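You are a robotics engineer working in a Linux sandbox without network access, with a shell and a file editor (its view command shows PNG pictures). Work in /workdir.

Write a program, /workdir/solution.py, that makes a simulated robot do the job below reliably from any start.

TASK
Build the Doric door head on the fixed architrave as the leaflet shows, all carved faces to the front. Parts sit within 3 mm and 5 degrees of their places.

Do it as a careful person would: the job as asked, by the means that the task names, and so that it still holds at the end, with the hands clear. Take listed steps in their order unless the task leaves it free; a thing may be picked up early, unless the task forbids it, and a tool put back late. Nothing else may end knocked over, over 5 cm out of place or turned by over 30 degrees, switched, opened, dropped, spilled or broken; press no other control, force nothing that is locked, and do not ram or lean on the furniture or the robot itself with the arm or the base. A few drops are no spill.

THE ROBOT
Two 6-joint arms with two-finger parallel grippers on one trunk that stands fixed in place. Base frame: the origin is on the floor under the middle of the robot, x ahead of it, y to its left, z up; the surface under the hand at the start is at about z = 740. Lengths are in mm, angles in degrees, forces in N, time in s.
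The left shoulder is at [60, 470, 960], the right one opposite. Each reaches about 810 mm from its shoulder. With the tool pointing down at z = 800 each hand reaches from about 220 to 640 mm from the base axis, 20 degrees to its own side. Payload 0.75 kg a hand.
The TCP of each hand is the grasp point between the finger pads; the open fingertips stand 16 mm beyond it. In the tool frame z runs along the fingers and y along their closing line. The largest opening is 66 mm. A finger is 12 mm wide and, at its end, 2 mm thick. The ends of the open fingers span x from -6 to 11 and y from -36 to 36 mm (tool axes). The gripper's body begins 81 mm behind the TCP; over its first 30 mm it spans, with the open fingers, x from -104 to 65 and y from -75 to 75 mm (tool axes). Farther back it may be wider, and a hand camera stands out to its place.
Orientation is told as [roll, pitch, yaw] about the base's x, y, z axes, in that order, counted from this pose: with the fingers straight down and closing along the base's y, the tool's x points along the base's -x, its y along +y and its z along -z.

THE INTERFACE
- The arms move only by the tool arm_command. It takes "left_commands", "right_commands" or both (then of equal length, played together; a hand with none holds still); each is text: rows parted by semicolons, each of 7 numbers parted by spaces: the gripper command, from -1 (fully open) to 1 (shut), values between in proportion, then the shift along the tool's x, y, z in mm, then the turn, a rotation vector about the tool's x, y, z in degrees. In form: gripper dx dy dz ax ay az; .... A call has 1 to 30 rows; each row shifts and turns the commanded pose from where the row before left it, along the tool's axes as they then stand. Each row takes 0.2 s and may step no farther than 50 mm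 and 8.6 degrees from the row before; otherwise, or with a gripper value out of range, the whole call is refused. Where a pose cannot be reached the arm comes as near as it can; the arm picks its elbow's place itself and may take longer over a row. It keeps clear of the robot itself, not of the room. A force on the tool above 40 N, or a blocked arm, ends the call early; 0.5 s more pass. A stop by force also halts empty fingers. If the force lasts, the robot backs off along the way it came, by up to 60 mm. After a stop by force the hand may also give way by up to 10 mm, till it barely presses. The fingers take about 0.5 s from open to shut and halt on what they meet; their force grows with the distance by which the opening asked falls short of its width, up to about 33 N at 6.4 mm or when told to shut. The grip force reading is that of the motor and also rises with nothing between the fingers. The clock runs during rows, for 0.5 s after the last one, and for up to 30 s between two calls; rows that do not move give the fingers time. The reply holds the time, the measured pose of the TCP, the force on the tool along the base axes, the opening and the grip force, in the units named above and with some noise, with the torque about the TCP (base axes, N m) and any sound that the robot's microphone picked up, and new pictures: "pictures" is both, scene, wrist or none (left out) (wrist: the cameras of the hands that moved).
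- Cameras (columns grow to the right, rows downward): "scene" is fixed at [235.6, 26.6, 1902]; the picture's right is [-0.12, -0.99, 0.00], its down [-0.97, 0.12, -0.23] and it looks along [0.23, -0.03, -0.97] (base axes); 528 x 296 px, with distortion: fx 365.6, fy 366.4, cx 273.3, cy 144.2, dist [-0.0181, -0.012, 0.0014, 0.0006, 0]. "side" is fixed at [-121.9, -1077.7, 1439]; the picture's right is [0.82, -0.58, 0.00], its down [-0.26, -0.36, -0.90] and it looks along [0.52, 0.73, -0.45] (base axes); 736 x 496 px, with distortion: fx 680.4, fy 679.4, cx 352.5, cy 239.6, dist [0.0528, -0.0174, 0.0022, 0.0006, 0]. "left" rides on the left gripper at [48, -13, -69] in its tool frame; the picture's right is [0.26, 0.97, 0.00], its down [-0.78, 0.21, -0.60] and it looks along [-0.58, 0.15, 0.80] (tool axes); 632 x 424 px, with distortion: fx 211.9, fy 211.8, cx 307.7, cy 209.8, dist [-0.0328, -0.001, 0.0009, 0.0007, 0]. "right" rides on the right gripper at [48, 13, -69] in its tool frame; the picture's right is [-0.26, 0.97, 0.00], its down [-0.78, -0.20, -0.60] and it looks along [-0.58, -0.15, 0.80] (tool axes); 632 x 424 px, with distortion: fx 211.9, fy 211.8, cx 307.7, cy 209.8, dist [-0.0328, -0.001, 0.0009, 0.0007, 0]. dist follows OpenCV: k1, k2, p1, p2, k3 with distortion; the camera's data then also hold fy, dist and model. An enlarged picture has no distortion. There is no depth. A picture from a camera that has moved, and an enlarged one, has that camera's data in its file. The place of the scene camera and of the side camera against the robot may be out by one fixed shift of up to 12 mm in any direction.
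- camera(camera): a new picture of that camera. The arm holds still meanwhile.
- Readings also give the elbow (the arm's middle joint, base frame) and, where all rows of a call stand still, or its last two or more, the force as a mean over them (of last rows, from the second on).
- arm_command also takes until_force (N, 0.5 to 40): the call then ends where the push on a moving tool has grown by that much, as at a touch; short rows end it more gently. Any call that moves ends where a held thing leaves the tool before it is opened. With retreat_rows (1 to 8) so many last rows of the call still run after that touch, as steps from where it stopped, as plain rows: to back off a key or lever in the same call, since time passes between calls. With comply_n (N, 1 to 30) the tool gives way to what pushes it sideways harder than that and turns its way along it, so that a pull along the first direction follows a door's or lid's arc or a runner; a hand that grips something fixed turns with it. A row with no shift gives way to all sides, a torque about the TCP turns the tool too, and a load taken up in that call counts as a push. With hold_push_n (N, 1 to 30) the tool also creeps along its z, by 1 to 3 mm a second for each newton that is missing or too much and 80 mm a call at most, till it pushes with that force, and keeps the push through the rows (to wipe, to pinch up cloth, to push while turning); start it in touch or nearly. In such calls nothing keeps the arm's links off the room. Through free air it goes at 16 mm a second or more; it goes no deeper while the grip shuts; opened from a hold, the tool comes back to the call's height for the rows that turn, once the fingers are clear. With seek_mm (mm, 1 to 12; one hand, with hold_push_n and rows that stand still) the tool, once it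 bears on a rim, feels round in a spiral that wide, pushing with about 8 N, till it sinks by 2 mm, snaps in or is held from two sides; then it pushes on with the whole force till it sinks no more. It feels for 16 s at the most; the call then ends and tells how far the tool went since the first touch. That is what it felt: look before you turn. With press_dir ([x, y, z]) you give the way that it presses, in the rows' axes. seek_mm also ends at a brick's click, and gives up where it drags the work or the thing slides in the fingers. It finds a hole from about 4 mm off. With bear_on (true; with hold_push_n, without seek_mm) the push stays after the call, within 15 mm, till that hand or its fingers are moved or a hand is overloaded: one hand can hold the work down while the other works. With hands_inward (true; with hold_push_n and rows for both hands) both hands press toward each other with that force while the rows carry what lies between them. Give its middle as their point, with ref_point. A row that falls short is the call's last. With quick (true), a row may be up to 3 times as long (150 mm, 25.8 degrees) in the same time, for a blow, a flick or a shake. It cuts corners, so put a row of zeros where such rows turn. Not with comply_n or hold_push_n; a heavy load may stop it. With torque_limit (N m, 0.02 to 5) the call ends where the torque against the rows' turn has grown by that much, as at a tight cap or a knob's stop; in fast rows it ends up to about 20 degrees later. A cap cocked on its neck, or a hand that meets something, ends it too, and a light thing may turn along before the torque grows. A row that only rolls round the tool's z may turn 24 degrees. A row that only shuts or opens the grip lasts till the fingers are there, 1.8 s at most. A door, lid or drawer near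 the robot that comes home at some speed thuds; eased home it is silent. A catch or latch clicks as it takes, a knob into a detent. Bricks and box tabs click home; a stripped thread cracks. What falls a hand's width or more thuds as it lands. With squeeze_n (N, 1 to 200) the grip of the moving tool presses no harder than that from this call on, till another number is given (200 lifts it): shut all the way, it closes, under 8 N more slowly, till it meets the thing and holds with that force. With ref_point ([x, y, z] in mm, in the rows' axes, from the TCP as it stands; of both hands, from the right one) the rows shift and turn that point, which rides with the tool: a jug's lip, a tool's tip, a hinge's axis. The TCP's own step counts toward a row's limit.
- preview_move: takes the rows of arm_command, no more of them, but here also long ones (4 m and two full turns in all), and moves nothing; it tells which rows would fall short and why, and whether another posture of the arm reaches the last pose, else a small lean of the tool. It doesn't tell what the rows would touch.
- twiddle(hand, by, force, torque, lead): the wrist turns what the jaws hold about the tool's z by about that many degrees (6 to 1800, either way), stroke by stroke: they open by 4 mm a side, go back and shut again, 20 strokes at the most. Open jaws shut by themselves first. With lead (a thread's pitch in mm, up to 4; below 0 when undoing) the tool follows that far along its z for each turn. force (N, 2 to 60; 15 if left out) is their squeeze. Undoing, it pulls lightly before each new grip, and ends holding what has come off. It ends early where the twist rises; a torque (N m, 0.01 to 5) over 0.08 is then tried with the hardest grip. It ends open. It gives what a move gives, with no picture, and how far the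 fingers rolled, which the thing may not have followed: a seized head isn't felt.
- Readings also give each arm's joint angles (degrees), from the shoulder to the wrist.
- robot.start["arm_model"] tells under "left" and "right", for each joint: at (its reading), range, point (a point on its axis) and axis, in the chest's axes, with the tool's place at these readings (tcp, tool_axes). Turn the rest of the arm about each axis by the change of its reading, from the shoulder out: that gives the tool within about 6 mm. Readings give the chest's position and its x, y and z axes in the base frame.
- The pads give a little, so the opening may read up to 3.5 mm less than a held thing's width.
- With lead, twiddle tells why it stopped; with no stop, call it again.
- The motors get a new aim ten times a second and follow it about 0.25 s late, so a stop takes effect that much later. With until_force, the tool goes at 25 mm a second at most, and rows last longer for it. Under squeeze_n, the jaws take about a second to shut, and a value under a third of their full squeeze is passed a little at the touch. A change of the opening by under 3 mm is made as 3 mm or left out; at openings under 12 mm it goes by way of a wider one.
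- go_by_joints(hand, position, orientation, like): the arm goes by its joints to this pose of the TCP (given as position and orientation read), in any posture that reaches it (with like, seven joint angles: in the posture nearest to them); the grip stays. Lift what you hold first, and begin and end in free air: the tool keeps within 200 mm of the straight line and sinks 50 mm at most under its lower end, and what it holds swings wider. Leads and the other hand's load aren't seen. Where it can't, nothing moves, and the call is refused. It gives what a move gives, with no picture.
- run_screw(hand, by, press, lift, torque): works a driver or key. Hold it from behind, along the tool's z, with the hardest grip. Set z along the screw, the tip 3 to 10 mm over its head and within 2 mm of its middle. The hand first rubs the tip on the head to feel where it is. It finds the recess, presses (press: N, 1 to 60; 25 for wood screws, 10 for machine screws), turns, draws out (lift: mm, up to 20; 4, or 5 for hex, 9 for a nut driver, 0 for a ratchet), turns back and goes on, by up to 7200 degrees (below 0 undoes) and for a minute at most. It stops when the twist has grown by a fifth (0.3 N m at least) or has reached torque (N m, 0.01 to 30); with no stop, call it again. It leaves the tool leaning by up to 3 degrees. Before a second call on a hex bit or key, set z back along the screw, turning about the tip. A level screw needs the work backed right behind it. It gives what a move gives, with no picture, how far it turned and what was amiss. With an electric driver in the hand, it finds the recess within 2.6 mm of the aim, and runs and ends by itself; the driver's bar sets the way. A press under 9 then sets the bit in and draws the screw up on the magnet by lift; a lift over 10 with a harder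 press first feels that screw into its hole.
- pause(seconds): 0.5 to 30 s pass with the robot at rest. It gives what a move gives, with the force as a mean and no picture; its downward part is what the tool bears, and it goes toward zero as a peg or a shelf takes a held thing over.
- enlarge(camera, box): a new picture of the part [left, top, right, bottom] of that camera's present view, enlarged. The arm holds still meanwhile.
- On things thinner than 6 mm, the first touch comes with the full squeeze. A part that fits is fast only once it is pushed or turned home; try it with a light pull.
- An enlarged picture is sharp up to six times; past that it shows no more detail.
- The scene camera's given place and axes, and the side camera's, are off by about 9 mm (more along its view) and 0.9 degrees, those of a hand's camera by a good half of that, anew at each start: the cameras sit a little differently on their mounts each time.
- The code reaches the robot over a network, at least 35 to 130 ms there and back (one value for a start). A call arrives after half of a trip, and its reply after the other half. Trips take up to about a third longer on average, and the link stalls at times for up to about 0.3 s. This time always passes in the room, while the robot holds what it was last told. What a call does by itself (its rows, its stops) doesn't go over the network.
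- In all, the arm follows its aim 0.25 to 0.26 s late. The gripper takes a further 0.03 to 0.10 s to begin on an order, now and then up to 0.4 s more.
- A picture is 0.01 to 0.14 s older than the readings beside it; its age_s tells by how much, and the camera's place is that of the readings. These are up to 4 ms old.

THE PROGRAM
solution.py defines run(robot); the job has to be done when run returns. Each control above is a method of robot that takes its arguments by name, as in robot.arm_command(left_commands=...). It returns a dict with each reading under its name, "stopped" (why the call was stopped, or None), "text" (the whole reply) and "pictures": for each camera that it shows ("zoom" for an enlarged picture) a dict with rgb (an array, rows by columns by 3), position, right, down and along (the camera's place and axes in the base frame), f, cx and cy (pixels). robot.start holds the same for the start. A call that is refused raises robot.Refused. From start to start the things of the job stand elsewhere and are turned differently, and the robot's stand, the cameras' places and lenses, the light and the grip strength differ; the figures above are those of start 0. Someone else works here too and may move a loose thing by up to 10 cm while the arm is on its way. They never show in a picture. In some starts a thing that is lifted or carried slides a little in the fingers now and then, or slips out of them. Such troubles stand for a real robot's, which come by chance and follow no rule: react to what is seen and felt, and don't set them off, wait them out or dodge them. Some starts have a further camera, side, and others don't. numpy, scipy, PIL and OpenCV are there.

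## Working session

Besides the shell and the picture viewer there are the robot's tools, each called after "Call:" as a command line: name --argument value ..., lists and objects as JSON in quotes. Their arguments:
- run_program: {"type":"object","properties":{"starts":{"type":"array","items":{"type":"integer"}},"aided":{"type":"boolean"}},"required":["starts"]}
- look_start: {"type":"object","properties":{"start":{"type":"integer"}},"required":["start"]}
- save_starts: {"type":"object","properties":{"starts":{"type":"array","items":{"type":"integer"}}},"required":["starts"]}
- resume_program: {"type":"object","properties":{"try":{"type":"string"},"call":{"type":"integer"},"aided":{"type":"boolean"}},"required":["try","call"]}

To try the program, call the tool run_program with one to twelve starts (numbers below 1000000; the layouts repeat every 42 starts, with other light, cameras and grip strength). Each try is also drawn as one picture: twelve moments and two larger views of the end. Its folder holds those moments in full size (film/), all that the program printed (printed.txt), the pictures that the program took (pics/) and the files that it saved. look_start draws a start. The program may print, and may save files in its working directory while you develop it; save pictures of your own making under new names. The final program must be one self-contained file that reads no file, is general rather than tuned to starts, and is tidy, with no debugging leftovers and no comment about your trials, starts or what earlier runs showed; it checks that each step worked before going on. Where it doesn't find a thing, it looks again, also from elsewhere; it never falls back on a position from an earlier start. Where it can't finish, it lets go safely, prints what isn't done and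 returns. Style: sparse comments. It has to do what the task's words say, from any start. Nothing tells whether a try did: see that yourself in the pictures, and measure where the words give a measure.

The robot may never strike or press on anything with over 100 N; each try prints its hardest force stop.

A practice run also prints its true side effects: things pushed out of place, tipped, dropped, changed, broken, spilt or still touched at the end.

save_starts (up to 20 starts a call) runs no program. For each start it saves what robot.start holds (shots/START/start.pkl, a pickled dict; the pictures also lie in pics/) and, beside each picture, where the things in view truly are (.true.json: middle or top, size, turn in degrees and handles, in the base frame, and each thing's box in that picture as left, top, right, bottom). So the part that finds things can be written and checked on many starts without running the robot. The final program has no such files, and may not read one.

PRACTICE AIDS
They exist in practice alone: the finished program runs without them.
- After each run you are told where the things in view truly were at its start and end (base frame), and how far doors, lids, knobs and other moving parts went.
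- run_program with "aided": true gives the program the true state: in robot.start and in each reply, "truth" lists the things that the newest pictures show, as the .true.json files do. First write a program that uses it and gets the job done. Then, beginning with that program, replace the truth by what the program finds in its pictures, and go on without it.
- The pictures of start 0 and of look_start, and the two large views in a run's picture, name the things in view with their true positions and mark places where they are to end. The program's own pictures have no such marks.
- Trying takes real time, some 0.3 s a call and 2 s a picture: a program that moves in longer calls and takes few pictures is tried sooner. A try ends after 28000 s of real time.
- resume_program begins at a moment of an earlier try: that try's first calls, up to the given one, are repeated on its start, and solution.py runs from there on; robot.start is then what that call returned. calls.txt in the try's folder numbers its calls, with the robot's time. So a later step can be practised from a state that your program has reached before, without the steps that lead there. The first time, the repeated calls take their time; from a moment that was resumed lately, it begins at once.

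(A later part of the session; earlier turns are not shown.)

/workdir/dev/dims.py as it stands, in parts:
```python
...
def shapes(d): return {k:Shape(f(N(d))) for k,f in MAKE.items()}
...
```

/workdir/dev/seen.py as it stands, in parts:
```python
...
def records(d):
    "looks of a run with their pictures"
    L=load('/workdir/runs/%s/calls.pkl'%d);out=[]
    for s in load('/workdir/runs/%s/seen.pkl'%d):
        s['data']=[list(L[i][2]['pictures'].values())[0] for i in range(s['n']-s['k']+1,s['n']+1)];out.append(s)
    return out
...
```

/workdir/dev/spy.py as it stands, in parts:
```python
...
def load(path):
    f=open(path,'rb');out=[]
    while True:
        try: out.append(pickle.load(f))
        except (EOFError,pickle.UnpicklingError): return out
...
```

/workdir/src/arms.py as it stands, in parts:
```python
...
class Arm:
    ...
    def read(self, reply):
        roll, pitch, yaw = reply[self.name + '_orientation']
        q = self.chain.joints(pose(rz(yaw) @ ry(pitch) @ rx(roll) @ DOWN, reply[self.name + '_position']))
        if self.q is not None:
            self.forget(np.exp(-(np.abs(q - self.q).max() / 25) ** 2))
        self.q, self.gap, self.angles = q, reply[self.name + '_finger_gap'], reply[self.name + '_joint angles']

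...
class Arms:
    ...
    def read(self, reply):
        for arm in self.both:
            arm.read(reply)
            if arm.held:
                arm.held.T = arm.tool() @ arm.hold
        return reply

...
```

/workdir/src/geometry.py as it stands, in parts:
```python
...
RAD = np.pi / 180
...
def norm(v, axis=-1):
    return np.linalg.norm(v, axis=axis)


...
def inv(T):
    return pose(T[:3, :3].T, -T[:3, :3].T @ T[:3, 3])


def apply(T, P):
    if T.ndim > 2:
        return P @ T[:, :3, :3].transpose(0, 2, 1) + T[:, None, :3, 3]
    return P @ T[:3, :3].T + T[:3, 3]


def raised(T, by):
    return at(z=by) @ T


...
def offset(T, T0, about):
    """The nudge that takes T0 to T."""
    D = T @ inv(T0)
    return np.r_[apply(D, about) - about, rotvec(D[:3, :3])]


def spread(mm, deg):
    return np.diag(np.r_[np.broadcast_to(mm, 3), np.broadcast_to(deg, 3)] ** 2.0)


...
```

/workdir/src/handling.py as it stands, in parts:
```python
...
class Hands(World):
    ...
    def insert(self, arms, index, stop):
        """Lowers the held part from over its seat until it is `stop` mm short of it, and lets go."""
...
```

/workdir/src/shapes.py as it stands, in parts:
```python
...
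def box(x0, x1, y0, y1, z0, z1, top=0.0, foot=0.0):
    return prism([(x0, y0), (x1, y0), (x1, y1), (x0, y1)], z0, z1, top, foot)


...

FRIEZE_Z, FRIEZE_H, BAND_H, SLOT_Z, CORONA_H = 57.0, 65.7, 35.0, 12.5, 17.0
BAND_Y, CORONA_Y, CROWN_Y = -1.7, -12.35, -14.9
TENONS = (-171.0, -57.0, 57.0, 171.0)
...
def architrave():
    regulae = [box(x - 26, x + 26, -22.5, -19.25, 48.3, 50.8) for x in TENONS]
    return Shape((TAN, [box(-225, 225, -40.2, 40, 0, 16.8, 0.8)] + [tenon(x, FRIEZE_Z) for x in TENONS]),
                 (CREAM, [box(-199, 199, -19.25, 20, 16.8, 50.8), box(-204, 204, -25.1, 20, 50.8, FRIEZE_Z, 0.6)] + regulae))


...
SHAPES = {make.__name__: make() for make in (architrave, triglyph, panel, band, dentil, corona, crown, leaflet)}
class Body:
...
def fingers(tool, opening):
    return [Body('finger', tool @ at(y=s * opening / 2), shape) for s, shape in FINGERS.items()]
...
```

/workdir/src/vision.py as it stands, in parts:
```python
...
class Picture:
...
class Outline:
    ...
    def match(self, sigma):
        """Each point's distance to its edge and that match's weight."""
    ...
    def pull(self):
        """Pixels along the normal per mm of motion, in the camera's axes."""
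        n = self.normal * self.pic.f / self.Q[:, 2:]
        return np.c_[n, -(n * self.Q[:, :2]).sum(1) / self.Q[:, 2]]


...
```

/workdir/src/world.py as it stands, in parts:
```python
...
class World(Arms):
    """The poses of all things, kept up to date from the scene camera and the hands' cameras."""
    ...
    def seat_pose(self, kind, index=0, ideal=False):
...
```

```bash
cd /workdir; cat dev/seen.py dev/spy.py dev/offline.py dev/brief.sh dev/draw.py dev/show.py; ls runs start0/pics shots
```

```text
import sys;sys.path.insert(0,'/workdir/dev')
from harness import *
from show import show
def records(d):
    "looks of a run with their pictures"
    L=load('/workdir/runs/%s/calls.pkl'%d);out=[]
    for s in load('/workdir/runs/%s/seen.pkl'%d):
        s['data']=[list(L[i][2]['pictures'].values())[0] for i in range(s['n']-s['k']+1,s['n']+1)];out.append(s)
    return out
def picture(d,calls,scale=1,cols=3,draw=True,which=-1):
    R=records(d);ims=[];lab=[]
    for n in calls:
        rs=[s for s in R if s['n']==n]
        if not rs: continue
        lk=rs[0];B=[Body(k,T) for k,T,_ in lk['bodies']];p=Picture(lk['data'][which]);oth=fingers(lk['tool'],lk['gap'])
        im=overlay(p,lk['C'],B if draw else [],oth,scale,(0,255,255))
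        if len(rs)>1 and draw: im=overlay(p,lk['C'],[Body(k,T) for k,T,_ in rs[-1]['bodies']],oth,scale,(255,0,255),im)
        ims.append(im);lab.append(n)
    show(ims,cols=cols,labels=lab)
if __name__=='__main__': picture(sys.argv[1],eval(sys.argv[2]),*map(eval,sys.argv[3:]))
import sys,pickle,time;sys.path.insert(0,'/workdir/src');sys.path.insert(0,'/workdir/dev')
import numpy as np
np.set_printoptions(suppress=True,precision=2,linewidth=200)
class Spy:
    "records every call and reply"
    def __init__(s,robot,name='calls.pkl'):
        s.r=robot;s.start=robot.start;s.Refused=robot.Refused;s.f=open(name,'wb');s.n=0;s.t=0;s.real=0;pickle.dump(('start',{},robot.start),s.f)
    def __getattr__(s,k):
        def call(**a):
            t=time.time();r=getattr(s.r,k)(**a);s.real+=time.time()-t;s.n+=1;s.t=r.get('t',s.t);s.last=r;pickle.dump((k,a,r),s.f);s.f.flush();return r
        return call
def load(path):
    f=open(path,'rb');out=[]
    while True:
        try: out.append(pickle.load(f))
        except (EOFError,pickle.UnpicklingError): return out
class Replay:
    class Refused(Exception): pass
    def __init__(s,path): s.L=load(path);s.start=s.L[0][2];s.n=0;s.t=0;s.real=0
    def seek(s,k):
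        while s.L[s.n+1][0]!=k: s.n+=1
    def __getattr__(s,k):
        def call(**a):
            s.n+=1;assert s.L[s.n][0]==k,(s.n,k,s.L[s.n][0]);return s.L[s.n][2]
        return call
import sys;sys.path.insert(0,'/workdir/dev')
from harness import *
import json
class R0: start=pickle.load(open('/workdir/shots/0/start.pkl','rb'))
def world(fx,fy,upto=None,d='010_start0'):
    J=Job(R0);J.bodies=[Body(k,T) for k,T in pickle.load(open('/workdir/runs/%s/bodies.pkl'%d,'rb'))];J.frame=J.parts('architrave')[0]
    if fx: J.frame.T=pose(rz(-90),(fx,fy,740))
    for k in COUNTS:
        if k==upto: break
        for i,b in enumerate(J.parts(k)): b.T=J.seat_pose(k,i);b.seat=i
    return J
#!/bin/bash
# one line per move
python - "$@" <<'P'
import sys,re
for d in sys.argv[1:]:
    print('==',d);cur=''
    for l in open('/workdir/runs/%s/log.txt'%d):
        w=l.split()
        if not w: continue
        if w[0]=='SAVED': print(cur) if cur else 0;cur='%s t%d'%(w[1],float(w[3]))
        elif w[0]=='PICK': m=re.findall(r"\('(.)', np.int64\((\d+)\), np.float64\(([\d.]+)\)",l);cur+=' '+w[1]+' '+','.join('%s%s/%d'%(a,b,float(c)) for a,b,c in m)
        elif w[0]=='PUT': cur+=' PUT'
        elif w[0]=='INSERT': cur+=' INS%s/%d '%(w[2],float(w[3]))
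        elif w[0] in('settle','feel','rub','down'): cur+=w[0][0] if 'INS' in cur else ''
        elif w[0]=='MISS': cur+=' [%s%s %s %s]'%(w[1][0],w[2],w[3],re.sub(r'\s+',' ',l[l.index('[')+1:l.index(']')].strip()))
        elif w[0] in('SETBACK','MOVED','DONE','Traceback','NOTE') or 'Error' in w[0]: cur+='\n     !! '+l.strip()[:170]
        elif w[0]=='found' and cur: cur+='\n     '+l.strip()
    print(cur)
P
import sys;sys.path.insert(0,'/workdir/src')
from vision import *
def overlay(pic,C,bodies,others=(),scale=1,col=(255,0,255),im=None):
    im=cv2.resize(pic.rgb,None,fx=scale,fy=scale,interpolation=cv2.INTER_CUBIC) if im is None else im
    if not bodies: return im
    o=Outline(pic,C,bodies,others,2.0,4000)
    for u,v in (o.uv+.5)*scale-.5: im[int(round(v)),int(round(u))]=col
    return im
import sys,pickle,numpy as np,cv2
from PIL import Image
def show(ims,out='/workdir/v/a.png',cols=3,scale=1,labels=None):
    w=max(i.shape[1] for i in ims);h=max(i.shape[0] for i in ims);rows=(len(ims)+cols-1)//cols
    M=np.zeros((h*rows,w*cols,3),np.uint8)
    for k,i in enumerate(ims):
        i=np.ascontiguousarray(i).copy()
        if labels: cv2.putText(i,str(labels[k]),(5,18),0,0.55,(255,255,0),2)
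        M[(k//cols)*h:(k//cols)*h+i.shape[0],(k%cols)*w:(k%cols)*w+i.shape[1]]=i
    if scale!=1: M=cv2.resize(M,None,fx=scale,fy=scale,interpolation=cv2.INTER_CUBIC if scale>1 else cv2.INTER_AREA)
    Image.fromarray(M).save(out)
if __name__=='__main__':
    L=pickle.load(open(sys.argv[1],'rb'));idx=eval(sys.argv[2])
    show([L[i]['pic']['rgb'] for i in idx],sys.argv[3],int(sys.argv[4]),float(sys.argv[5]),[f"{i} {L[i]['tag']}" for i in idx])
runs:
002_start0
003_start1
004_start0
005_start0
005_start1
006_start0
007_start0
007_start1
008_start0
009_start6
010_start0
010_start12
010_start8
010_start9
011_start0
012_start0
013_start1
013_start10
013_start5
014_start10
014_start5
015_start0
016_start0
017_start0
018_start0
018_start1
018_start10

shots:
0
1
10
11
12
13
14
15
16
17
18
19
2
3
4
5
6
7
8
9

start0/pics:
000_left.json
000_left.png
000_right.json
000_right.png
000_scene.json
000_scene.png
000_side.json
000_side.png
```

```bash
cd /workdir; bash dev/brief.sh 018_start1 018_start10 018_start0
```

```text
== 018_start1
47 t127 triglyph r3/52 INS3/0 ssssfffffffd [t3 0.49 0.5 0.4 -0.2 -0.2 0.2 -0.2]
73 t159 triglyph r7/52 INS2/0 sssssssfffffd [t2 0.46 0.2 0.6 -0. -0.1 -0. -0.1]
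101 t192 triglyph r289/40 PUT
116 t218 triglyph l11/52 INS1/0 sssssfffd [t1 0.5 -0.7 -0.3 0.3 -0.1 0.3 -0.2]
141 t255 triglyph r289/40 PUT
158 t285 triglyph l5/52 INS0/0 ssssfffd [t0 0.49 0.2 -0.7 -0.2 -0.1 -0. 0.2]
181 t317 panel r113/33 INS1/32 ssssssffd [p1 0.49 -0.6 -1.2 1.1 -0.4 0.7 -0.6]
205 t352 panel r110/33 INS2/22 ssssssfffffffrsssssfffffffrddrdrdr [p2 0.11 0. 0. 0. 0. 0. 0.]
     !! SETBACK 255 the panel is not seated
     found panel 0.15 [ 618.3 -160.8  772.5] [-0.  -0.  77.7]
272 t444 panel r245/61
     !! SETBACK 280 a move was stopped: stopped in row 6 (right hand): the held thing left the tool; the commanded pose is now the measured one
     found panel 0.45 [ 695.8 -328.   756.5] [-82.5  42.5 -42.5]
     found panel 0.15 [ 618.4 -160.7  772.5] [-0.  -0.  77.7]
297 t470 panel r356/61 PUT
     !! SETBACK 308 a move was stopped: stopped in row 6 (right hand): the held thing left the tool; the commanded pose is now the measured one
     found panel 0.45 [ 702.4 -363.1  756.5] [-47.1 -96.   96. ]
     found panel 0.15 [ 618.3 -160.9  772.5] [-0. -0. 78.]
326 t515 panel r255/61
     !! SETBACK 336 a move was stopped: stopped in row 30 (right hand): the held thing left the tool; the commanded pose is now the measured one
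     found panel 0.51 [ 695.6 -122.6  756.5] [  25.3 -113.4 -113.4]
     found panel 0.43 [650.2  32.8 756.5] [-82.2  43.4 -43.4]
353 t555
     !! SETBACK 354 no grasp is found for a panel
367 t555
     !! SETBACK 368 no grasp is found for a panel
368 t555
== 018_start10
50 t133 triglyph r3/52 INS3/0 ssssssfffffd [t3 0.52 0.3 -0.3 0.1 -0. 0. 0.3]
77 t165 triglyph r7/52 INS2/0 sssssssfffffd [t2 0.45 0.1 -0.3 0.3 -0. -0.1 0.2]
104 t198 triglyph r288/40 PUT
122 t232 triglyph l5/52 INS0/0 sssssssfffffffrd [t0 0.45 0.6 -0.4 -0.1 -0.1 -0.2 -0.1]
155 t279 triglyph r289/40 PUT
171 t310 triglyph l8/52 INS1/0 sssssfffffd [t1 0.5 -0.1 0.1 -0.2 -0. -0.1 -0.2]
200 t356 panel r106/33 INS2/12 sssssfffd [p2 0.4 -0.2 -0.2 -0. -0.4 0.2 -0.2]
228 t398 panel r245/61 INS1/32 sssssssffffffd [p1 0.51 0.7 0.1 -0.1 -0.3 -0.2 -0.1]
261 t438 panel r176/33 PUT
276 t464 panel l163/33 INS0/22 sssssffddrdrdr [p0 0.11 -0. 0. 0. 0. 0. 0.]
     !! SETBACK 308 the panel is not seated
328 t536
     !! SETBACK 329 a panel is missing
345 t536
     !! SETBACK 346 a panel is missing
362 t536
     !! SETBACK 363 a panel is missing
379 t536
     !! SETBACK 380 a panel is missing
396 t536
     !! SETBACK 397 a panel is missing
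397 t536
== 018_start0
50 t134 triglyph r3/52
     !! SETBACK 53 the triglyph is not where it was
     found triglyph 0.39 [ 439.7 -261.7  778.8] [ -0.   -0.  -91.6]
72 t145 triglyph r292/40 INS3/0 sssssfffffd [t3 0.57 -0. 0.4 0.1 0. 0.1 -0.1]
98 t183 triglyph r6/52 INS2/0 sssssfffffffd [t2 0.56 -0.1 -0.1 0.6 -0.3 -0.2 0.4]
126 t223 triglyph r288/40 PUT
142 t255 triglyph l354/40 INS0/0 ssssssfffd [t0 0.43 0.2 0. 0.6 0.1 0.1 0.2]
169 t295 triglyph r289/40 PUT
186 t324 triglyph l8/52 INS1/0 sssssfffffffrsssssssfffffffd [t1 0.43 0.3 0.3 0.3 -0.1 -0.2 0.3]
232 t391 panel r109/33 INS2/12 sssssffd [p2 0.49 -0.1 -0.8 0.8 -0.5 0.3 0.3]
255 t424 panel r249/61 INS1/32 sssffd [p1 0.53 0.8 0.2 -0.1 -0.1 -0.4 -0.3]
277 t454 panel r105/33 PUT
292 t479 panel l163/33 INS0/22 ssssfffffd [p0 0.47 -0.3 0.7 0.2 -0.1 0. -0.2]
318 t516 band l174/42 PUT
333 t542 band l12/42,r183/42 INS0/0 ssssssssssssssffffffffffffffrddrdrd [b0 0.58 1.1 -1. 1.2 -0. 0.1 -0.2] [b0 0.63 0.7 -0.4 1.2 0.1 0.3 -0.1]
377 t598 dentil l33/28 INS0/0 ssfffffffrsssssssffffd [d0 0.36 0.3 -0.3 -0.4 -0.6 -2.2 0.1]
415 t648 dentil r33/28 INS6/0 sssffffd [d6 0.43 0.3 0.2 -0.4 0.1 -1.9 -0.1]
439 t680 dentil l33/28 INS1/0 ssssssfffffffrd [d1 0.35 0.5 0.1 -0.6 -0.4 -2.1 0.3]
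469 t721 dentil r35/28 INS5/0 sssffffd [d5 0.4 -0.1 0.1 -0.5 0.5 0.2 -0.4]
494 t755 dentil r29/28 INS7/0 sssssfffffffrsssssffd [d7 0.46 0.3 0. -0.9 0.4 -1.5 -0.3]
531 t798 dentil l41/28
     !! SETBACK 539 there is no way for the left hand PUT
567 t834 dentil l38/28 INS2/0 sssssfffffffrd [d2 0.43 -0.1 -0. -0.3 0.1 -0.9 -0.1]
596 t875 dentil r38/28 INS4/0 ssssfffffffd [d4 0.49 -1.1 0.3 0.4 -0. -0.2 -0.1]
625 t914
     !! SETBACK 626 no grasp is found for a dentil
645 t930
     !! SETBACK 646 no grasp is found for a dentil
662 t930
     !! SETBACK 663 no grasp is found for a dentil
679 t930
     !! SETBACK 680 no grasp is found for a dentil
680 t930
```

View /workdir/v/a.png

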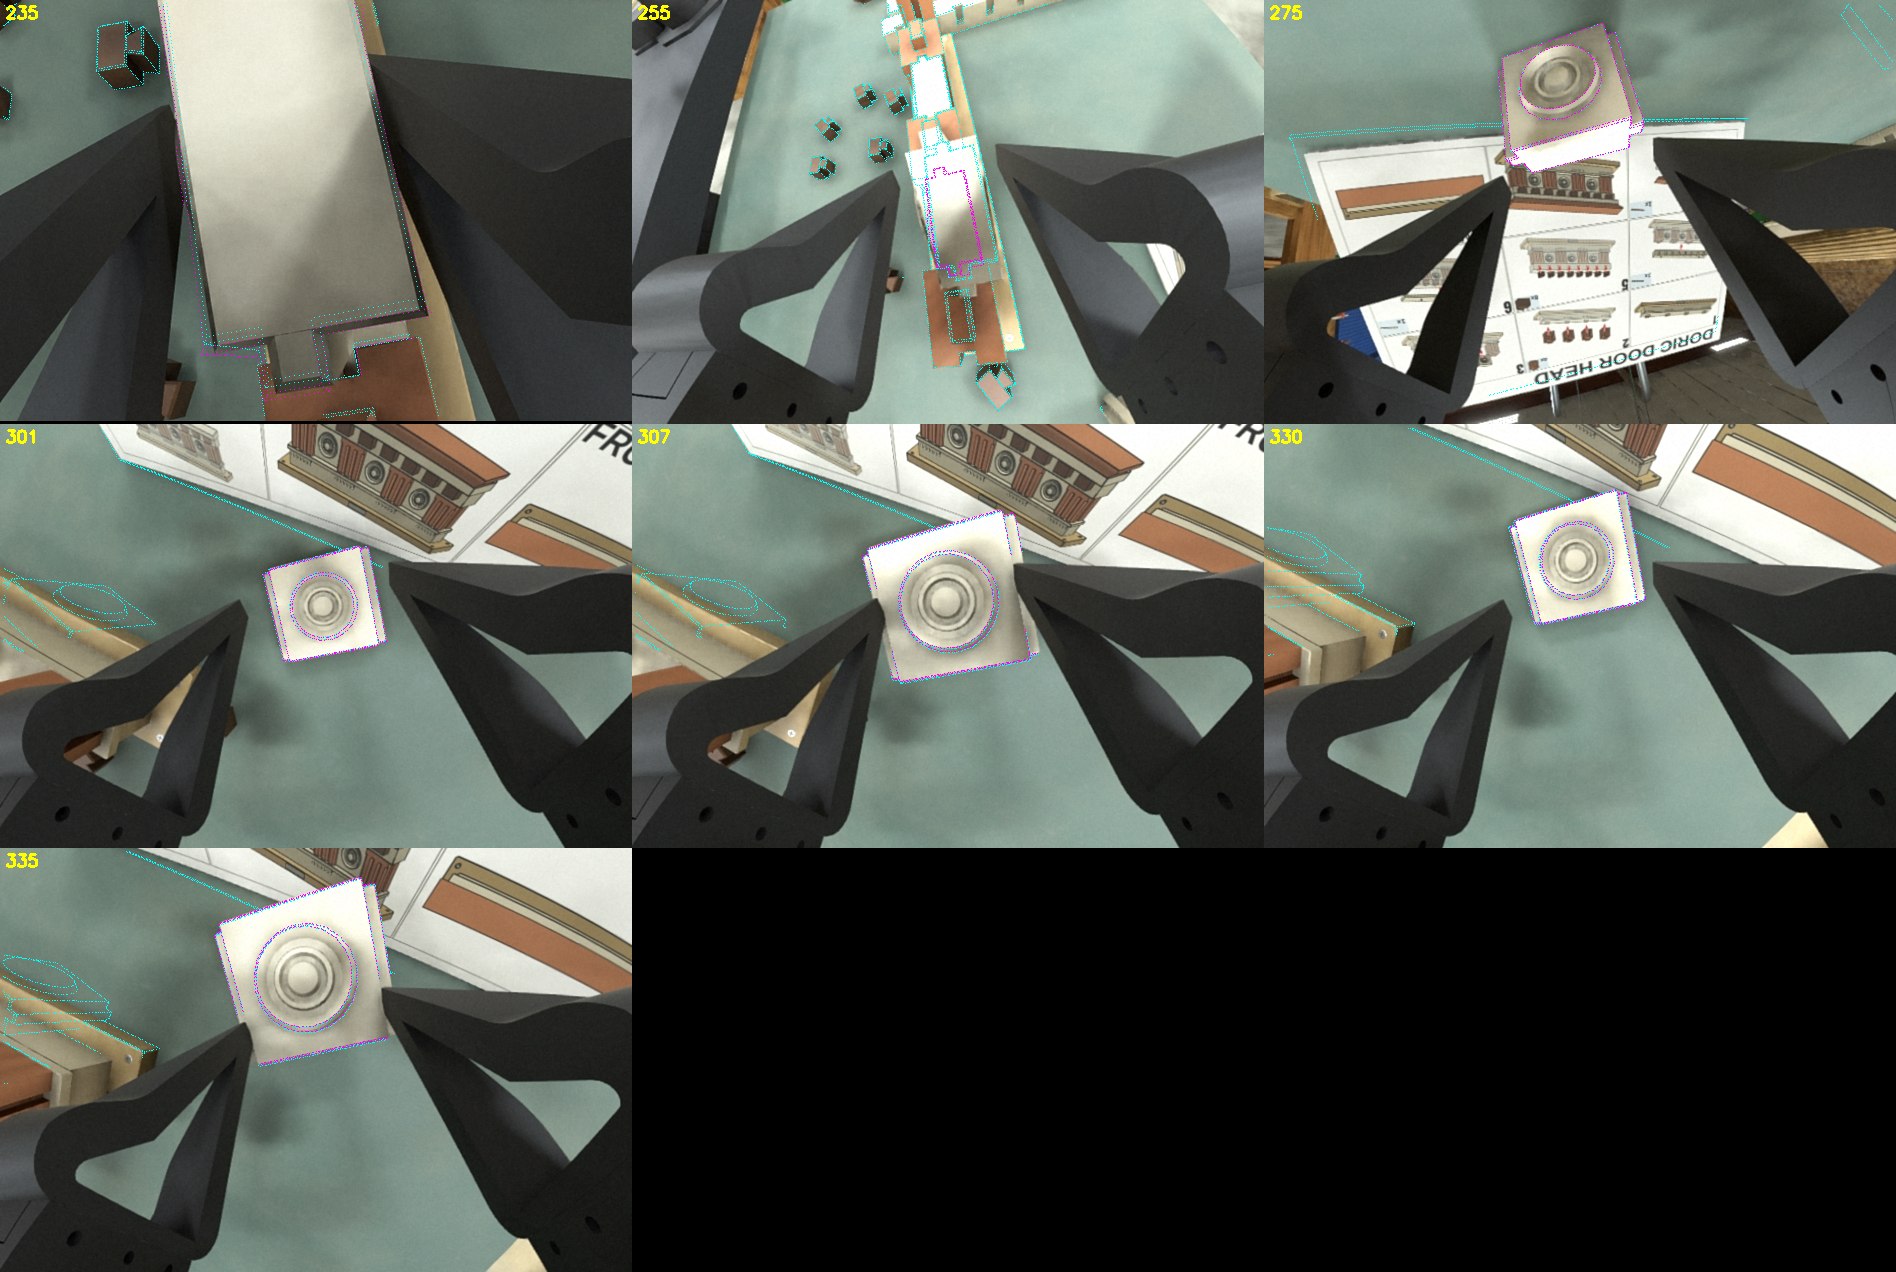

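View /workdir/start0/pics/000_side.png

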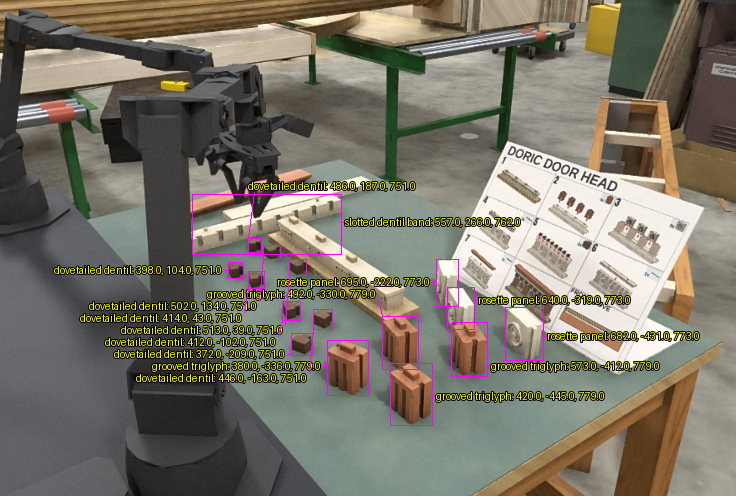

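```bash
cd /workdir; cat > /tmp/g.py <<'E'
import sys;sys.path.insert(0,'/workdir/dev')
from spy import *
for d in ['018_start0','018_start1','018_start10','016_start0','017_start0']:
    L=load('/workdir/runs/%s/calls.pkl'%d);out=[];was={'left':0,'right':0}
    for i,(k,a,r) in enumerate(L):
        for s in was:
            if s+'_gripper_force' in r and k=='arm_command':
                f=r[s+'_gripper_force']
                if f>8 and was[s]<=8: out.append('%d%s %.1f/%.0f'%(i,s[0],r[s+'_finger_gap'],f))
                was[s]=f
    print(d,out)
    del L
E
python /tmp/g.py; grep -n "PICK panel" -A6 runs/018_start1/log.txt | cut -c1-220 | tail -42
```

```text
018_start0 ['78r 39.6/32', '104r 51.5/32', '132r 39.6/33', '150l 39.6/33', '176r 39.6/33', '193l 51.5/33', '238r 32.0/33', '262r 59.8/33', '282r 32.0/32', '299l 32.0/32', '323l 41.8/33', '341l 41.4/32', '341r 41.8/33', '383l 26.6/33', '422r 26.6/33', '445l 26.6/33', '477r 27.0/33', '500r 26.6/33', '537l 26.6/33', '573l 26.6/33', '604r 27.0/33']
018_start1 ['52r 51.7/22', '79r 51.7/22', '106r 39.6/22', '122l 51.7/22', '148r 39.6/22', '164l 51.7/22', '187r 32.3/22', '211r 32.3/22', '279r 60.0/22', '305r 60.0/22', '333r 60.0/22']
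018_start10 ['56r 51.6/33', '82r 51.6/33', '111r 39.6/33', '129l 51.6/33', '161r 39.6/33', '179l 51.6/33', '210r 32.0/33', '238r 59.8/33', '266r 32.0/33', '285l 32.0/33']
016_start0 ['4l 41.8/33', '54l 58.0/34']
017_start0 ['7l 57.2/33', '56l 58.0/33']
261:PICK panel [ 634.1 -456.5  772.5] [('r', np.int64(113), np.float64(33.0), array([ 0. ,  0.6, 50. ]), array([ 0.2,  0.8, -0.5]))]
262-  look r blur 1.26 score 0.46 545 [ 0.4  0.3  1.   0.  -0.1  0. ] ['b25']
263-   # 185
264-  refit panel 0.49 251 [ 0.6 -0.3  0.5 -0.1  0.  -0.1]
265-   settle r [ 1.   0.2 -1.2  0.2  0.1 -0.3] 0.61
266-  gaps [32.3]
267-  look r blur 0.74 score 0.56 233 [-0.1 -0.  -0.1 -0.   0.  -0. ] []
--
294:PICK panel [ 671.  -227.2  772.5] [('r', np.int64(110), np.float64(33.0), array([ 0. ,  0.6, 50. ]), array([ 0.3,  0.7, -0.6]))]
295-  look r blur 1.29 score 0.46 587 [-0.2  0.2 -0.   0.1  0.1 -0. ] []
296-   # 209
297-  refit panel 0.54 203 [ 0.4 -0.3 -0.1  0.  -0.  -0.3]
298-   settle r [ 0.3 -1.6 -0.9 -0.   0.4 -0.1] 0.77
299-  gaps [32.3]
300-  look r blur 0.62 score 0.49 384 [ 0.1  0.1  0.1  0.   0.  -0. ] []
--
371:PICK panel [ 680.9 -334.8  772.5] [('r', np.int64(245), np.float64(61.1), array([  0. , -15.8,  52. ]), array([ 0.6,  0.2, -0.8]))]
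372-  look r blur 1.1 score 0.0 49 [-0.  0. -0. -0.  0.  0.] ['p0']
373-   # 275
374-  refit panel 0.56 358 [ 0.2  0.1 -0.2 -0.   0.  -0. ]
375-   settle r [ 0.6 -1.5  1.2  0.1 -0.4 -0. ] 1.84
376-   settle r [-1.7 -0.3 -0.1  0.5  0.5  0. ] 0.55
377-   settle r [-0.7  0.6 -1.2 -0.2  0.1 -0.1] 0.93
--
397:PICK panel [ 695.8 -328.   756.5] [('r', np.int64(356), np.float64(61.1), array([  0. , -15.8,  32.5]), array([ 0.4,  0.3, -0.9]))]
398-  look r blur 1.28 score 0.12 152 [-0.2 -0.3 -1.2 -0.1  0.1  0. ] ['p10']
399-   # 301
400-  refit panel 0.48 304 [-0.  -0.3 -0.4 -0.  -0.1 -0.2]
401-   settle r [ 0.6  0.  -0.4  0.1  0.2 -0.1] 0.38
402-   settle r [-0.3  1.2  0.5 -0.2 -0.4  0.3] 1.37
403-   settle r [-0.2 -0.9 -0.3 -0.6 -0.2 -0.2] 0.75
--
427:PICK panel [ 702.4 -363.1  756.5] [('r', np.int64(255), np.float64(61.1), array([  0. , -15.8,  52. ]), array([ 0.3,  0.3, -0.9]))]
428-  look r blur 1.27 score 0.18 245 [-0.   0.  -0.2 -0.   0.  -0. ] ['p6']
429-   # 330
430-  refit panel 0.54 343 [ 0.3 -0.5 -0.3  0.  -0.1 -0.2]
431-   settle r [-0.1 -0.7  1.  -0.1 -0.  -0.3] 0.51
432-   settle r [ 0.  -0.6 -0.4  0.   0.  -0.2] 0.58
433-  gaps [60.0]
```

```bash
cd /workdir; cat > /tmp/p.py <<'E'
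import json,glob,numpy as np
for s in range(20):
    j=json.load(open(glob.glob('/workdir/shots/%d/pics/*scene.true.json'%s)[0]))
    if s==0: print(str(j)[:700])
    things=j if isinstance(j,list) else j.get('things',j)
    print(s,[(int(t['middle'][0]),int(t['middle'][1]),int(t.get('turn',0))) for t in things if 'panel' in t['name']])
E
python /tmp/p.py
```

```text
{'time_s': 0.0, 'things': [{'name': 'grooved triglyph', 'centre': [380.0, -336.0, 779.0], 'size': [52.0, 40.0, 78.0], 'yaw': -71.0, 'tilt': 0, 'foot_top_z': [740.0, 818.0], 'box': [372, 157, 395, 173]}, {'name': 'grooved triglyph', 'centre': [420.0, -445.0, 779.0], 'size': [52.0, 40.0, 78.0], 'yaw': -90.0, 'tilt': 0, 'foot_top_z': [740.0, 818.0], 'box': [400, 143, 426, 161]}, {'name': 'grooved triglyph', 'centre': [492.0, -330.0, 779.0], 'size': [52.0, 40.0, 78.0], 'yaw': -100.0, 'tilt': 0, 'foot_top_z': [740.0, 818.0], 'box': [362, 125, 384, 143]}, {'name': 'grooved triglyph', 'centre': [573.0, -412.0, 779.0], 'size': [52.0, 40.0, 78.0], 'yaw': -114.0, 'tilt': 0, 'foot_top_z': [740.0, 818.0Traceback (most recent call last):
  File "/tmp/p.py", line 6, in <module>
    print(s,[(int(t['middle'][0]),int(t['middle'][1]),int(t.get('turn',0))) for t in things if 'panel' in t['name']])
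                  ~^^^^^^^^^^
KeyError: 'middle'
```

```bash
cd /workdir; cat > /tmp/p.py <<'E'
import json,glob,numpy as np
for s in range(20):
    j=json.load(open(glob.glob('/workdir/shots/%d/pics/*scene.true.json'%s)[0]))
    print(s,[(int(t['centre'][0]),int(t['centre'][1]),int(t['yaw'])) for t in j['things'] if 'panel' in t['name']],[(int(t['centre'][0]),int(t['centre'][1]),int(t['yaw'])) for t in j['things'] if 'band' in t['name']])
E
python /tmp/p.py; sed -n 371,396p runs/018_start1/log.txt | cut -c1-200; sed -n 404,445p runs/018_start1/log.txt | cut -c1-200
```

```text
0 [(695, -222, -124), (640, -319, -115), (682, -431, -105)] [(557, 266, -1)]
1 [(677, -221, -110), (640, -450, -103), (687, -329, -70)] [(703, 250, 1)]
2 [(651, -304, -74), (641, -504, -101), (705, -433, -102)] [(633, 167, -1)]
3 [(628, -286, -94), (634, -461, -57), (699, -338, -102)] [(715, 215, -14)]
4 [(649, -235, -65), (624, -432, -91), (702, -368, -85)] [(721, 257, -6)]
5 [(697, -255, -73), (611, -461, -105), (630, -317, -97)] [(630, 257, 3)]
6 [(611, -297, -95), (637, -438, -98), (707, -412, -104)] [(719, 236, 0)]
7 [(613, -293, -83), (643, -474, -63), (694, -272, -85)] [(697, 251, -4)]
8 [(623, -289, -105), (612, -434, -78), (697, -302, -98)] [(739, 228, -4)]
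9 [(641, -302, -59), (604, -436, -96), (707, -405, -76)] [(712, 261, -3)]
10 [(633, -327, -83), (606, -457, -81), (717, -363, -89)] [(699, 240, -5)]
11 [(616, -321, -119), (685, -464, -66), (687, -321, -99)] [(703, 218, -10)]
12 [(617, -304, -70), (653, -408, -87), (679, -290, -90)] [(612, 246, -1)]
13 [(649, -254, -76), (620, -395, -73), (706, -362, -93)] [(720, 237, 2)]
14 [(633, -335, -109), (683, -464, -90), (703, -354, -94)] [(558, 257, -1)]
15 [(673, -357, -68), (620, -461, -77), (700, -516, -96)] [(646, 154, 2)]
16 [(683, -310, -123), (618, -527, -85), (620, -413, -78)] [(706, 150, 0)]
17 [(645, -229, -118), (634, -372, -92), (693, -393, -100)] [(731, 250, -6)]
18 [(717, -220, -88), (627, -320, -72), (723, -375, -91)] [(578, 265, -1)]
19 [(627, -264, -85), (654, -433, -98), (700, -264, -46)] [(598, 250, -2)]
PICK panel [ 680.9 -334.8  772.5] [('r', np.int64(245), np.float64(61.1), array([  0. , -15.8,  52. ]), array([ 0.6,  0.2, -0.8]))]
  look r blur 1.1 score 0.0 49 [-0.  0. -0. -0.  0.  0.] ['p0']
   # 275
  refit panel 0.56 358 [ 0.2  0.1 -0.2 -0.   0.  -0. ]
   settle r [ 0.6 -1.5  1.2  0.1 -0.4 -0. ] 1.84
   settle r [-1.7 -0.3 -0.1  0.5  0.5  0. ] 0.55
   settle r [-0.7  0.6 -1.2 -0.2  0.1 -0.1] 0.93
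  gaps [60.0]
SETBACK 280 a move was stopped: stopped in row 6 (right hand): the held thing left the tool; the commanded pose is now the measured one
  still corona 0.74 0.01 0.05
  still band 0.64 0.09 0.14
  still crown 0.61 0.09 0.05
  still panel 0.04 2.41 2.49
  still panel 0.15 0.22 0.14
  still dentil 0.34 0.09 0.01
  still dentil 0.32 0.09 0.33
  still dentil 0.34 0.25 0.45
  still dentil 0.35 0.27 0.39
  still dentil 0.29 0.15 0.76
  still dentil 0.32 0.16 0.21
  still dentil 0.29 0.13 0.22
  still dentil 0.29 0.09 0.56
  found panel 0.45 [ 695.8 -328.   756.5] [-82.5  42.5 -42.5]
  found panel 0.15 [ 618.4 -160.7  772.5] [-0.  -0.  77.7]
SAVED 297 t 470.1 real 377.63 cpu 54.89
PLAN panel 2 inf 21.23 6.53 inf True
  gaps [60.0]
  look r blur 1.28 score 0.13 161 [ 0.1 -0.2 -0.5 -0.   0.  -0. ] ['p11']
   # 307
  refit panel 0.47 368 [ 0.4  0.4 -0.3 -0.2 -0.7 -0.1]
PUT panel [ 366.2 -288.1  757.1] [-87.8 -23.5  23.5]
SETBACK 308 a move was stopped: stopped in row 6 (right hand): the held thing left the tool; the commanded pose is now the measured one
  still corona 0.74 0.01 0.04
  still band 0.65 0.09 0.15
  still crown 0.62 0.08 0.05
  still panel 0.03 4.56 7.05
  still panel 0.15 0.25 0.16
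  still dentil 0.35 0.07 0.06
  still dentil 0.33 0.09 0.19
  still dentil 0.33 0.25 0.5
  still dentil 0.36 0.19 0.11
  still dentil 0.31 0.03 0.5
  still dentil 0.3 0.16 0.38
  still dentil 0.29 0.2 0.24
  still dentil 0.29 0.15 0.29
  found panel 0.45 [ 702.4 -363.1  756.5] [-47.1 -96.   96. ]
  found panel 0.15 [ 618.3 -160.9  772.5] [-0. -0. 78.]
SAVED 326 t 515.4 real 405.03 cpu 63.09
PLAN panel 2 11.45 19.59 4.71 6.74 False
PICK panel [ 702.4 -363.1  756.5] [('r', np.int64(255), np.float64(61.1), array([  0. , -15.8,  52. ]), array([ 0.3,  0.3, -0.9]))]
  look r blur 1.27 score 0.18 245 [-0.   0.  -0.2 -0.   0.  -0. ] ['p6']
   # 330
  refit panel 0.54 343 [ 0.3 -0.5 -0.3  0.  -0.1 -0.2]
   settle r [-0.1 -0.7  1.  -0.1 -0.  -0.3] 0.51
   settle r [ 0.  -0.6 -0.4  0.   0.  -0.2] 0.58
  gaps [60.0]
  look r blur 1.27 score 0.17 279 [ 0.2 -0.2 -0.3 -0.  -0.  -0.1] ['p8']
   # 335
  refit panel 0.48 407 [ 0.4  0.5 -0.4  0.5 -0.5 -0.1]
SETBACK 336 a move was stopped: stopped in row 30 (right hand): the held thing left the tool; the commanded pose is now the measured one
  still corona 0.74 0.01 0.05
  still band 0.64 0.09 0.14
  still crown 0.61 0.1 0.05
  still panel 0.0 4.36 0.24
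  still panel 0.0 6.87 3.81
  still dentil 0.35 0.07 0.09
  still dentil 0.33 0.07 0.21
  still dentil 0.33 0.05 0.37
```

```bash
cd /workdir; cat > dev/bundle.py <<'E'
"refines the models' coordinates from recorded looks"
import sys;sys.path.insert(0,'/workdir/dev')
from seen import *
import shapes,world
def knots():
    K={};n=0
    for k,s in SHAPES.items():
        if k=='leaflet': continue
        for ax in range(3):
            v=np.unique(np.round(np.abs(s.corners[:,ax]) if ax==0 else s.corners[:,ax],1));K[k,ax]=(v,n);n+=len(v)
    return K,n
def run(dirs,every=2,dz=0):
    K,N=knots();H=np.zeros((N,N));g=np.zeros(N);sup=0
    for d in dirs:
        R=records(d)
        for i,lk in enumerate(R):
            if lk['tag']!='look' or lk['n']<45 or (i//1)%every and lk['k']==1: continue
            B=[Body(k,T.copy()) for k,T,_ in lk['bodies']];W=World.__new__(World);W.bodies=B;W.frame=[b for b in B if b.kind=='architrave'][0]
            for b,(_,_,s) in zip(B,lk['bodies']): b.seat=s
            ins=[r for r in R if r['n']==lk['n'] and r['tag']=='inspect'];free=None
            if ins:
                k,T,_=ins[-1]['bodies'][0];c=[b for b in B if b.kind==k and b.seat is None]
                if c: free=min(c,key=lambda b:norm(b.T[:3,3]-T[:3,3]));free.T=T.copy()
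            marks=[b for b in B if b.kind!='leaflet'];pri={}
            for b in marks:
                if b is W.frame: continue
                if b.seat is not None:
                    b.T=W.seat_pose(b.kind,b.seat,True);pri[b]=(b.T,spread((0.4,0.4,0.03),(0.1,0.1,0.5) if b.kind not in BOARDS else (0.05,0.02,0.08)))
                elif b is free: pri[b]=(b.T,spread(2,2))
                else: pri[b]=(b.T,spread((2,2,0.03),(0.05,0.05,2)))
            pics=[Picture(x) for x in lk['data']];C=raised(lk['C'],dz);oth=[b for b in B if b not in marks]+fingers(lk['tool'],lk['gap'])
            cam=(C,spread(0.8,0.2))
            f=Fit(pics,C,cam,marks,pri,oth,(3,2,1.4,1,0.8),300)
            if f.score<0.35: continue
            sup+=f.support
            M=6*(len(marks)+1);A=np.zeros((M+N,M+N));b_=np.zeros(M+N);mid=np.array([b.middle for b in f.bodies])
            for o in f.outlines:
                dd,w=o.match(1.0);pull=o.pull()@f.C[:3,:3].T;X=apply(f.C,o.Q);J=np.zeros((len(dd),M+N))
                J[:,:6]=-np.c_[pull,np.cross(X-f.C[:3,3],pull)*RAD]
                for k,b in enumerate(f.bodies):
                    s=np.flatnonzero(o.who==k)
                    if not len(s) or f.scores[marks[k]]<0.25: w[s]=0;continue
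                    J[s,6+6*k:12+6*k]=np.c_[pull[s],np.cross(X[s]-mid[k],pull[s])*RAD]
                    pl=pull[s]@b.T[:3,:3]
                    for ax in range(3):
                        v,n0=K[b.kind,ax];c=o.P[s,ax];sg=np.sign(c) if ax==0 else np.ones(len(s));c=c*sg
                        t=np.interp(c,v,np.arange(len(v)));lo=np.minimum(t.astype(int),len(v)-2);fr=t-lo
                        J[s,M+n0+lo]+=pl[:,ax]*sg*(1-fr);J[s,M+n0+lo+1]+=pl[:,ax]*sg*fr
                w=w/4;A+=J.T@(J*w[:,None]);b_+=J.T@(w*dd)
            for k,(p,T,piv) in enumerate(zip([cam]+[pri.get(b) for b in marks],[f.C]+[b.T for b in f.bodies],[f.C[:3,3]]+list(mid))):
                bl=slice(6*k,6*k+6);Wm=np.linalg.inv(p[1]) if p else 1e8*np.eye(6);A[bl,bl]+=Wm
                if p: b_[bl]-=Wm@offset(T,p[0],piv)
            S=np.linalg.solve(A[:M,:M],np.c_[A[:M,M:],b_[:M]]);H+=A[M:,M:]-A[M:,:M]@S[:,:-1];g+=b_[M:]-A[M:,:M]@S[:,-1]
        del R
    cov=np.linalg.inv(H+np.eye(N)*4);x=cov@g;print('support',sup)
    for (k,ax),(v,n0) in K.items():
        print(k,'xyz'[ax],' '.join('%.1f:%+.2f'%(a,x[n0+i]) for i,a in enumerate(v) if cov[n0+i,n0+i]<0.12**2))
if __name__=='__main__': run(sys.argv[2:],2,float(sys.argv[1]))
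E
cp src/shapes.py /tmp/shapes_old.py
time python dev/bundle.py 0 018_start0 018_start10
```

```text
support 58555.37612574328
architrave x 203.4:+0.04 204.0:+0.03 224.2:+0.43 225.0:-0.02
architrave y -40.2:-0.22 -39.4:-0.65 -25.1:-0.29 -24.5:-0.28 -19.2:-0.55 -6.0:-0.32 19.4:-0.16 20.0:-0.20 39.2:+0.05 40.0:-0.16
architrave z 0.0:-0.39 16.0:+0.09 16.8:-0.03 50.8:-0.25 56.4:+0.01 57.0:+0.12
triglyph x 4.6:-0.09 8.7:-0.01 10.5:+0.02 12.0:+0.01 12.8:+0.11 19.6:-0.03 21.9:+0.06 26.0:-0.03
triglyph y -20.0:-0.04 -15.9:-0.01 -6.0:+0.01 -4.5:+0.00 -4.2:-0.04 4.2:-0.02 4.5:-0.01 6.0:+0.01 20.0:-0.06
triglyph z 0.0:+0.13 56.0:-0.01 65.7:-0.02 76.2:+0.24 77.7:+0.26
panel x 13.2:+0.09 16.0:+0.09 18.1:+0.10 18.8:-0.01 19.8:+0.09 21.3:-0.19 22.4:-0.17 29.8:-0.24 30.6:-0.06 36.1:-0.39 36.9:-0.10
panel y -15.9:-0.09 -11.0:-0.18 -10.2:+0.02 -4.0:-0.12 -3.2:+0.08 3.2:-0.33 4.0:-0.08 16.3:-0.30 17.1:-0.13
panel z 0.0:-0.11 0.8:+0.05 51.3:-0.09 52.3:-0.09 64.2:-0.09 65.0:+0.17
band x 16.0:+0.01 19.1:-0.04 30.9:-0.07 34.0:-0.12 66.0:-0.08 69.1:-0.15 80.9:-0.12 84.0:-0.23 116.0:-0.07 119.1:-0.18 130.9:-0.11 169.1:-0.15 180.9:-0.10 205.0:-0.25
band y -21.0:+0.62 -11.0:+0.55 21.0:+0.55
band z 0.0:+0.84 12.5:+0.47 35.0:+0.42
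dentil x 4.6:-0.24 5.2:-0.08 7.5:+0.02 8.6:-0.08 13.2:+0.06 14.0:+0.01
dentil y -17.8:+0.19 -17.0:+0.10 -0.8:+0.15 -0.2:+0.07 0.0:+0.17 8.9:+0.06 9.7:+0.23
dentil z 0.0:+0.07 0.8:-0.06 21.5:+0.00 22.3:+0.10
corona x 
corona y 
corona z 
crown x 
crown y 
crown z 
real	0m38.943s
user	1m13.325s
sys	0m0.528s
```

```bash
cd /workdir; python - <<'E'
s=open('src/shapes.py').read()
s=s.replace("FRIEZE_Z, FRIEZE_H, BAND_H, SLOT_Z, CORONA_H = 57.0, 65.7, 35.0, 12.5, 17.0","FRIEZE_Z, FRIEZE_H, BAND_H, SLOT_Z, CORONA_H = 58.0, 66.0, 35.0, 12.7, 17.0")
s=s.replace("box(x - 26, x + 26, -22.5, -19.25, 48.3, 50.8)","box(x - 26, x + 26, -23, -20, 49.2, 51.7)")
s=s.replace("box(-225, 225, -40.2, 40, 0, 16.8, 0.8)","box(-225, 225, -40.3, 40, 0, 17.8, 0.6)")
s=s.replace("box(-199, 199, -19.25, 20, 16.8, 50.8), box(-204, 204, -25.1, 20, 50.8, FRIEZE_Z, 0.6)","box(-199, 199, -20, 20, 17.8, 51.7), box(-204, 204, -25.3, 20, 51.7, FRIEZE_Z, 0.6)")
s=s.replace("BAND_Y, CORONA_Y, CROWN_Y = -1.7,","BAND_Y, CORONA_Y, CROWN_Y = -1.1,")
open('src/shapes.py','w').write(s)
E
time python dev/bundle.py 0.7 018_start0 018_start10
```

```text
support 59022.29214773093
architrave x 203.4:+0.12 204.0:+0.10 224.4:+0.34 225.0:+0.02
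architrave y -40.3:-0.04 -39.7:-0.36 -25.3:-0.03 -24.7:-0.05 -20.0:+0.01 -6.0:-0.21 19.4:-0.06 20.0:-0.12 39.4:+0.10 40.0:-0.08
architrave z 0.0:-0.04 17.2:-0.43 17.8:-0.26 51.7:-0.48 57.4:-0.21 58.0:-0.10
triglyph x 4.6:-0.09 8.7:-0.00 10.5:+0.03 12.0:+0.02 12.8:+0.12 19.6:-0.02 21.9:+0.09 26.0:-0.01
triglyph y -20.0:-0.01 -15.9:+0.01 -6.0:+0.03 -4.5:+0.03 -4.2:-0.01 4.2:+0.01 4.5:+0.02 6.0:+0.05 20.0:-0.03
triglyph z 0.0:+0.03 56.0:-0.12 66.0:-0.25 76.5:-0.01 78.0:+0.00
panel x 13.2:+0.11 16.0:+0.10 18.1:+0.12 18.8:+0.02 19.8:+0.12 21.3:-0.16 22.4:-0.14 29.8:-0.19 30.6:-0.01 36.1:-0.35 36.9:-0.04
panel y -15.9:-0.03 -11.0:-0.12 -10.2:+0.08 -4.0:-0.04 -3.2:+0.13 3.2:-0.24 4.0:+0.01 16.3:-0.19 17.1:-0.02
panel z 0.0:-0.17 0.8:-0.00 51.3:-0.09 52.3:-0.09 64.2:-0.06 65.0:+0.22
band x 16.0:+0.02 19.1:-0.03 30.9:-0.04 34.0:-0.09 66.0:-0.03 69.1:-0.10 80.9:-0.07 84.0:-0.18 116.0:-0.00 119.1:-0.10 130.9:-0.01 169.1:-0.02 180.9:+0.03 205.0:-0.08
band y -21.0:+0.33 -11.0:+0.27 21.0:+0.31
band z 0.0:+0.65 12.7:+0.15 35.0:+0.31
dentil x 4.6:-0.25 5.2:-0.09 7.5:+0.05 8.6:-0.05 13.2:+0.09 14.0:+0.04
dentil y -17.8:-0.01 -17.0:-0.09 -0.8:-0.02 -0.2:-0.09 0.0:-0.00 8.9:-0.06 9.7:+0.08
dentil z 0.0:+0.01 0.8:-0.11 21.5:-0.01 22.3:+0.09
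corona x 
corona y 
corona z 
crown x 
crown y 
crown z 
real	0m38.523s
user	1m12.098s
sys	0m0.374s
```

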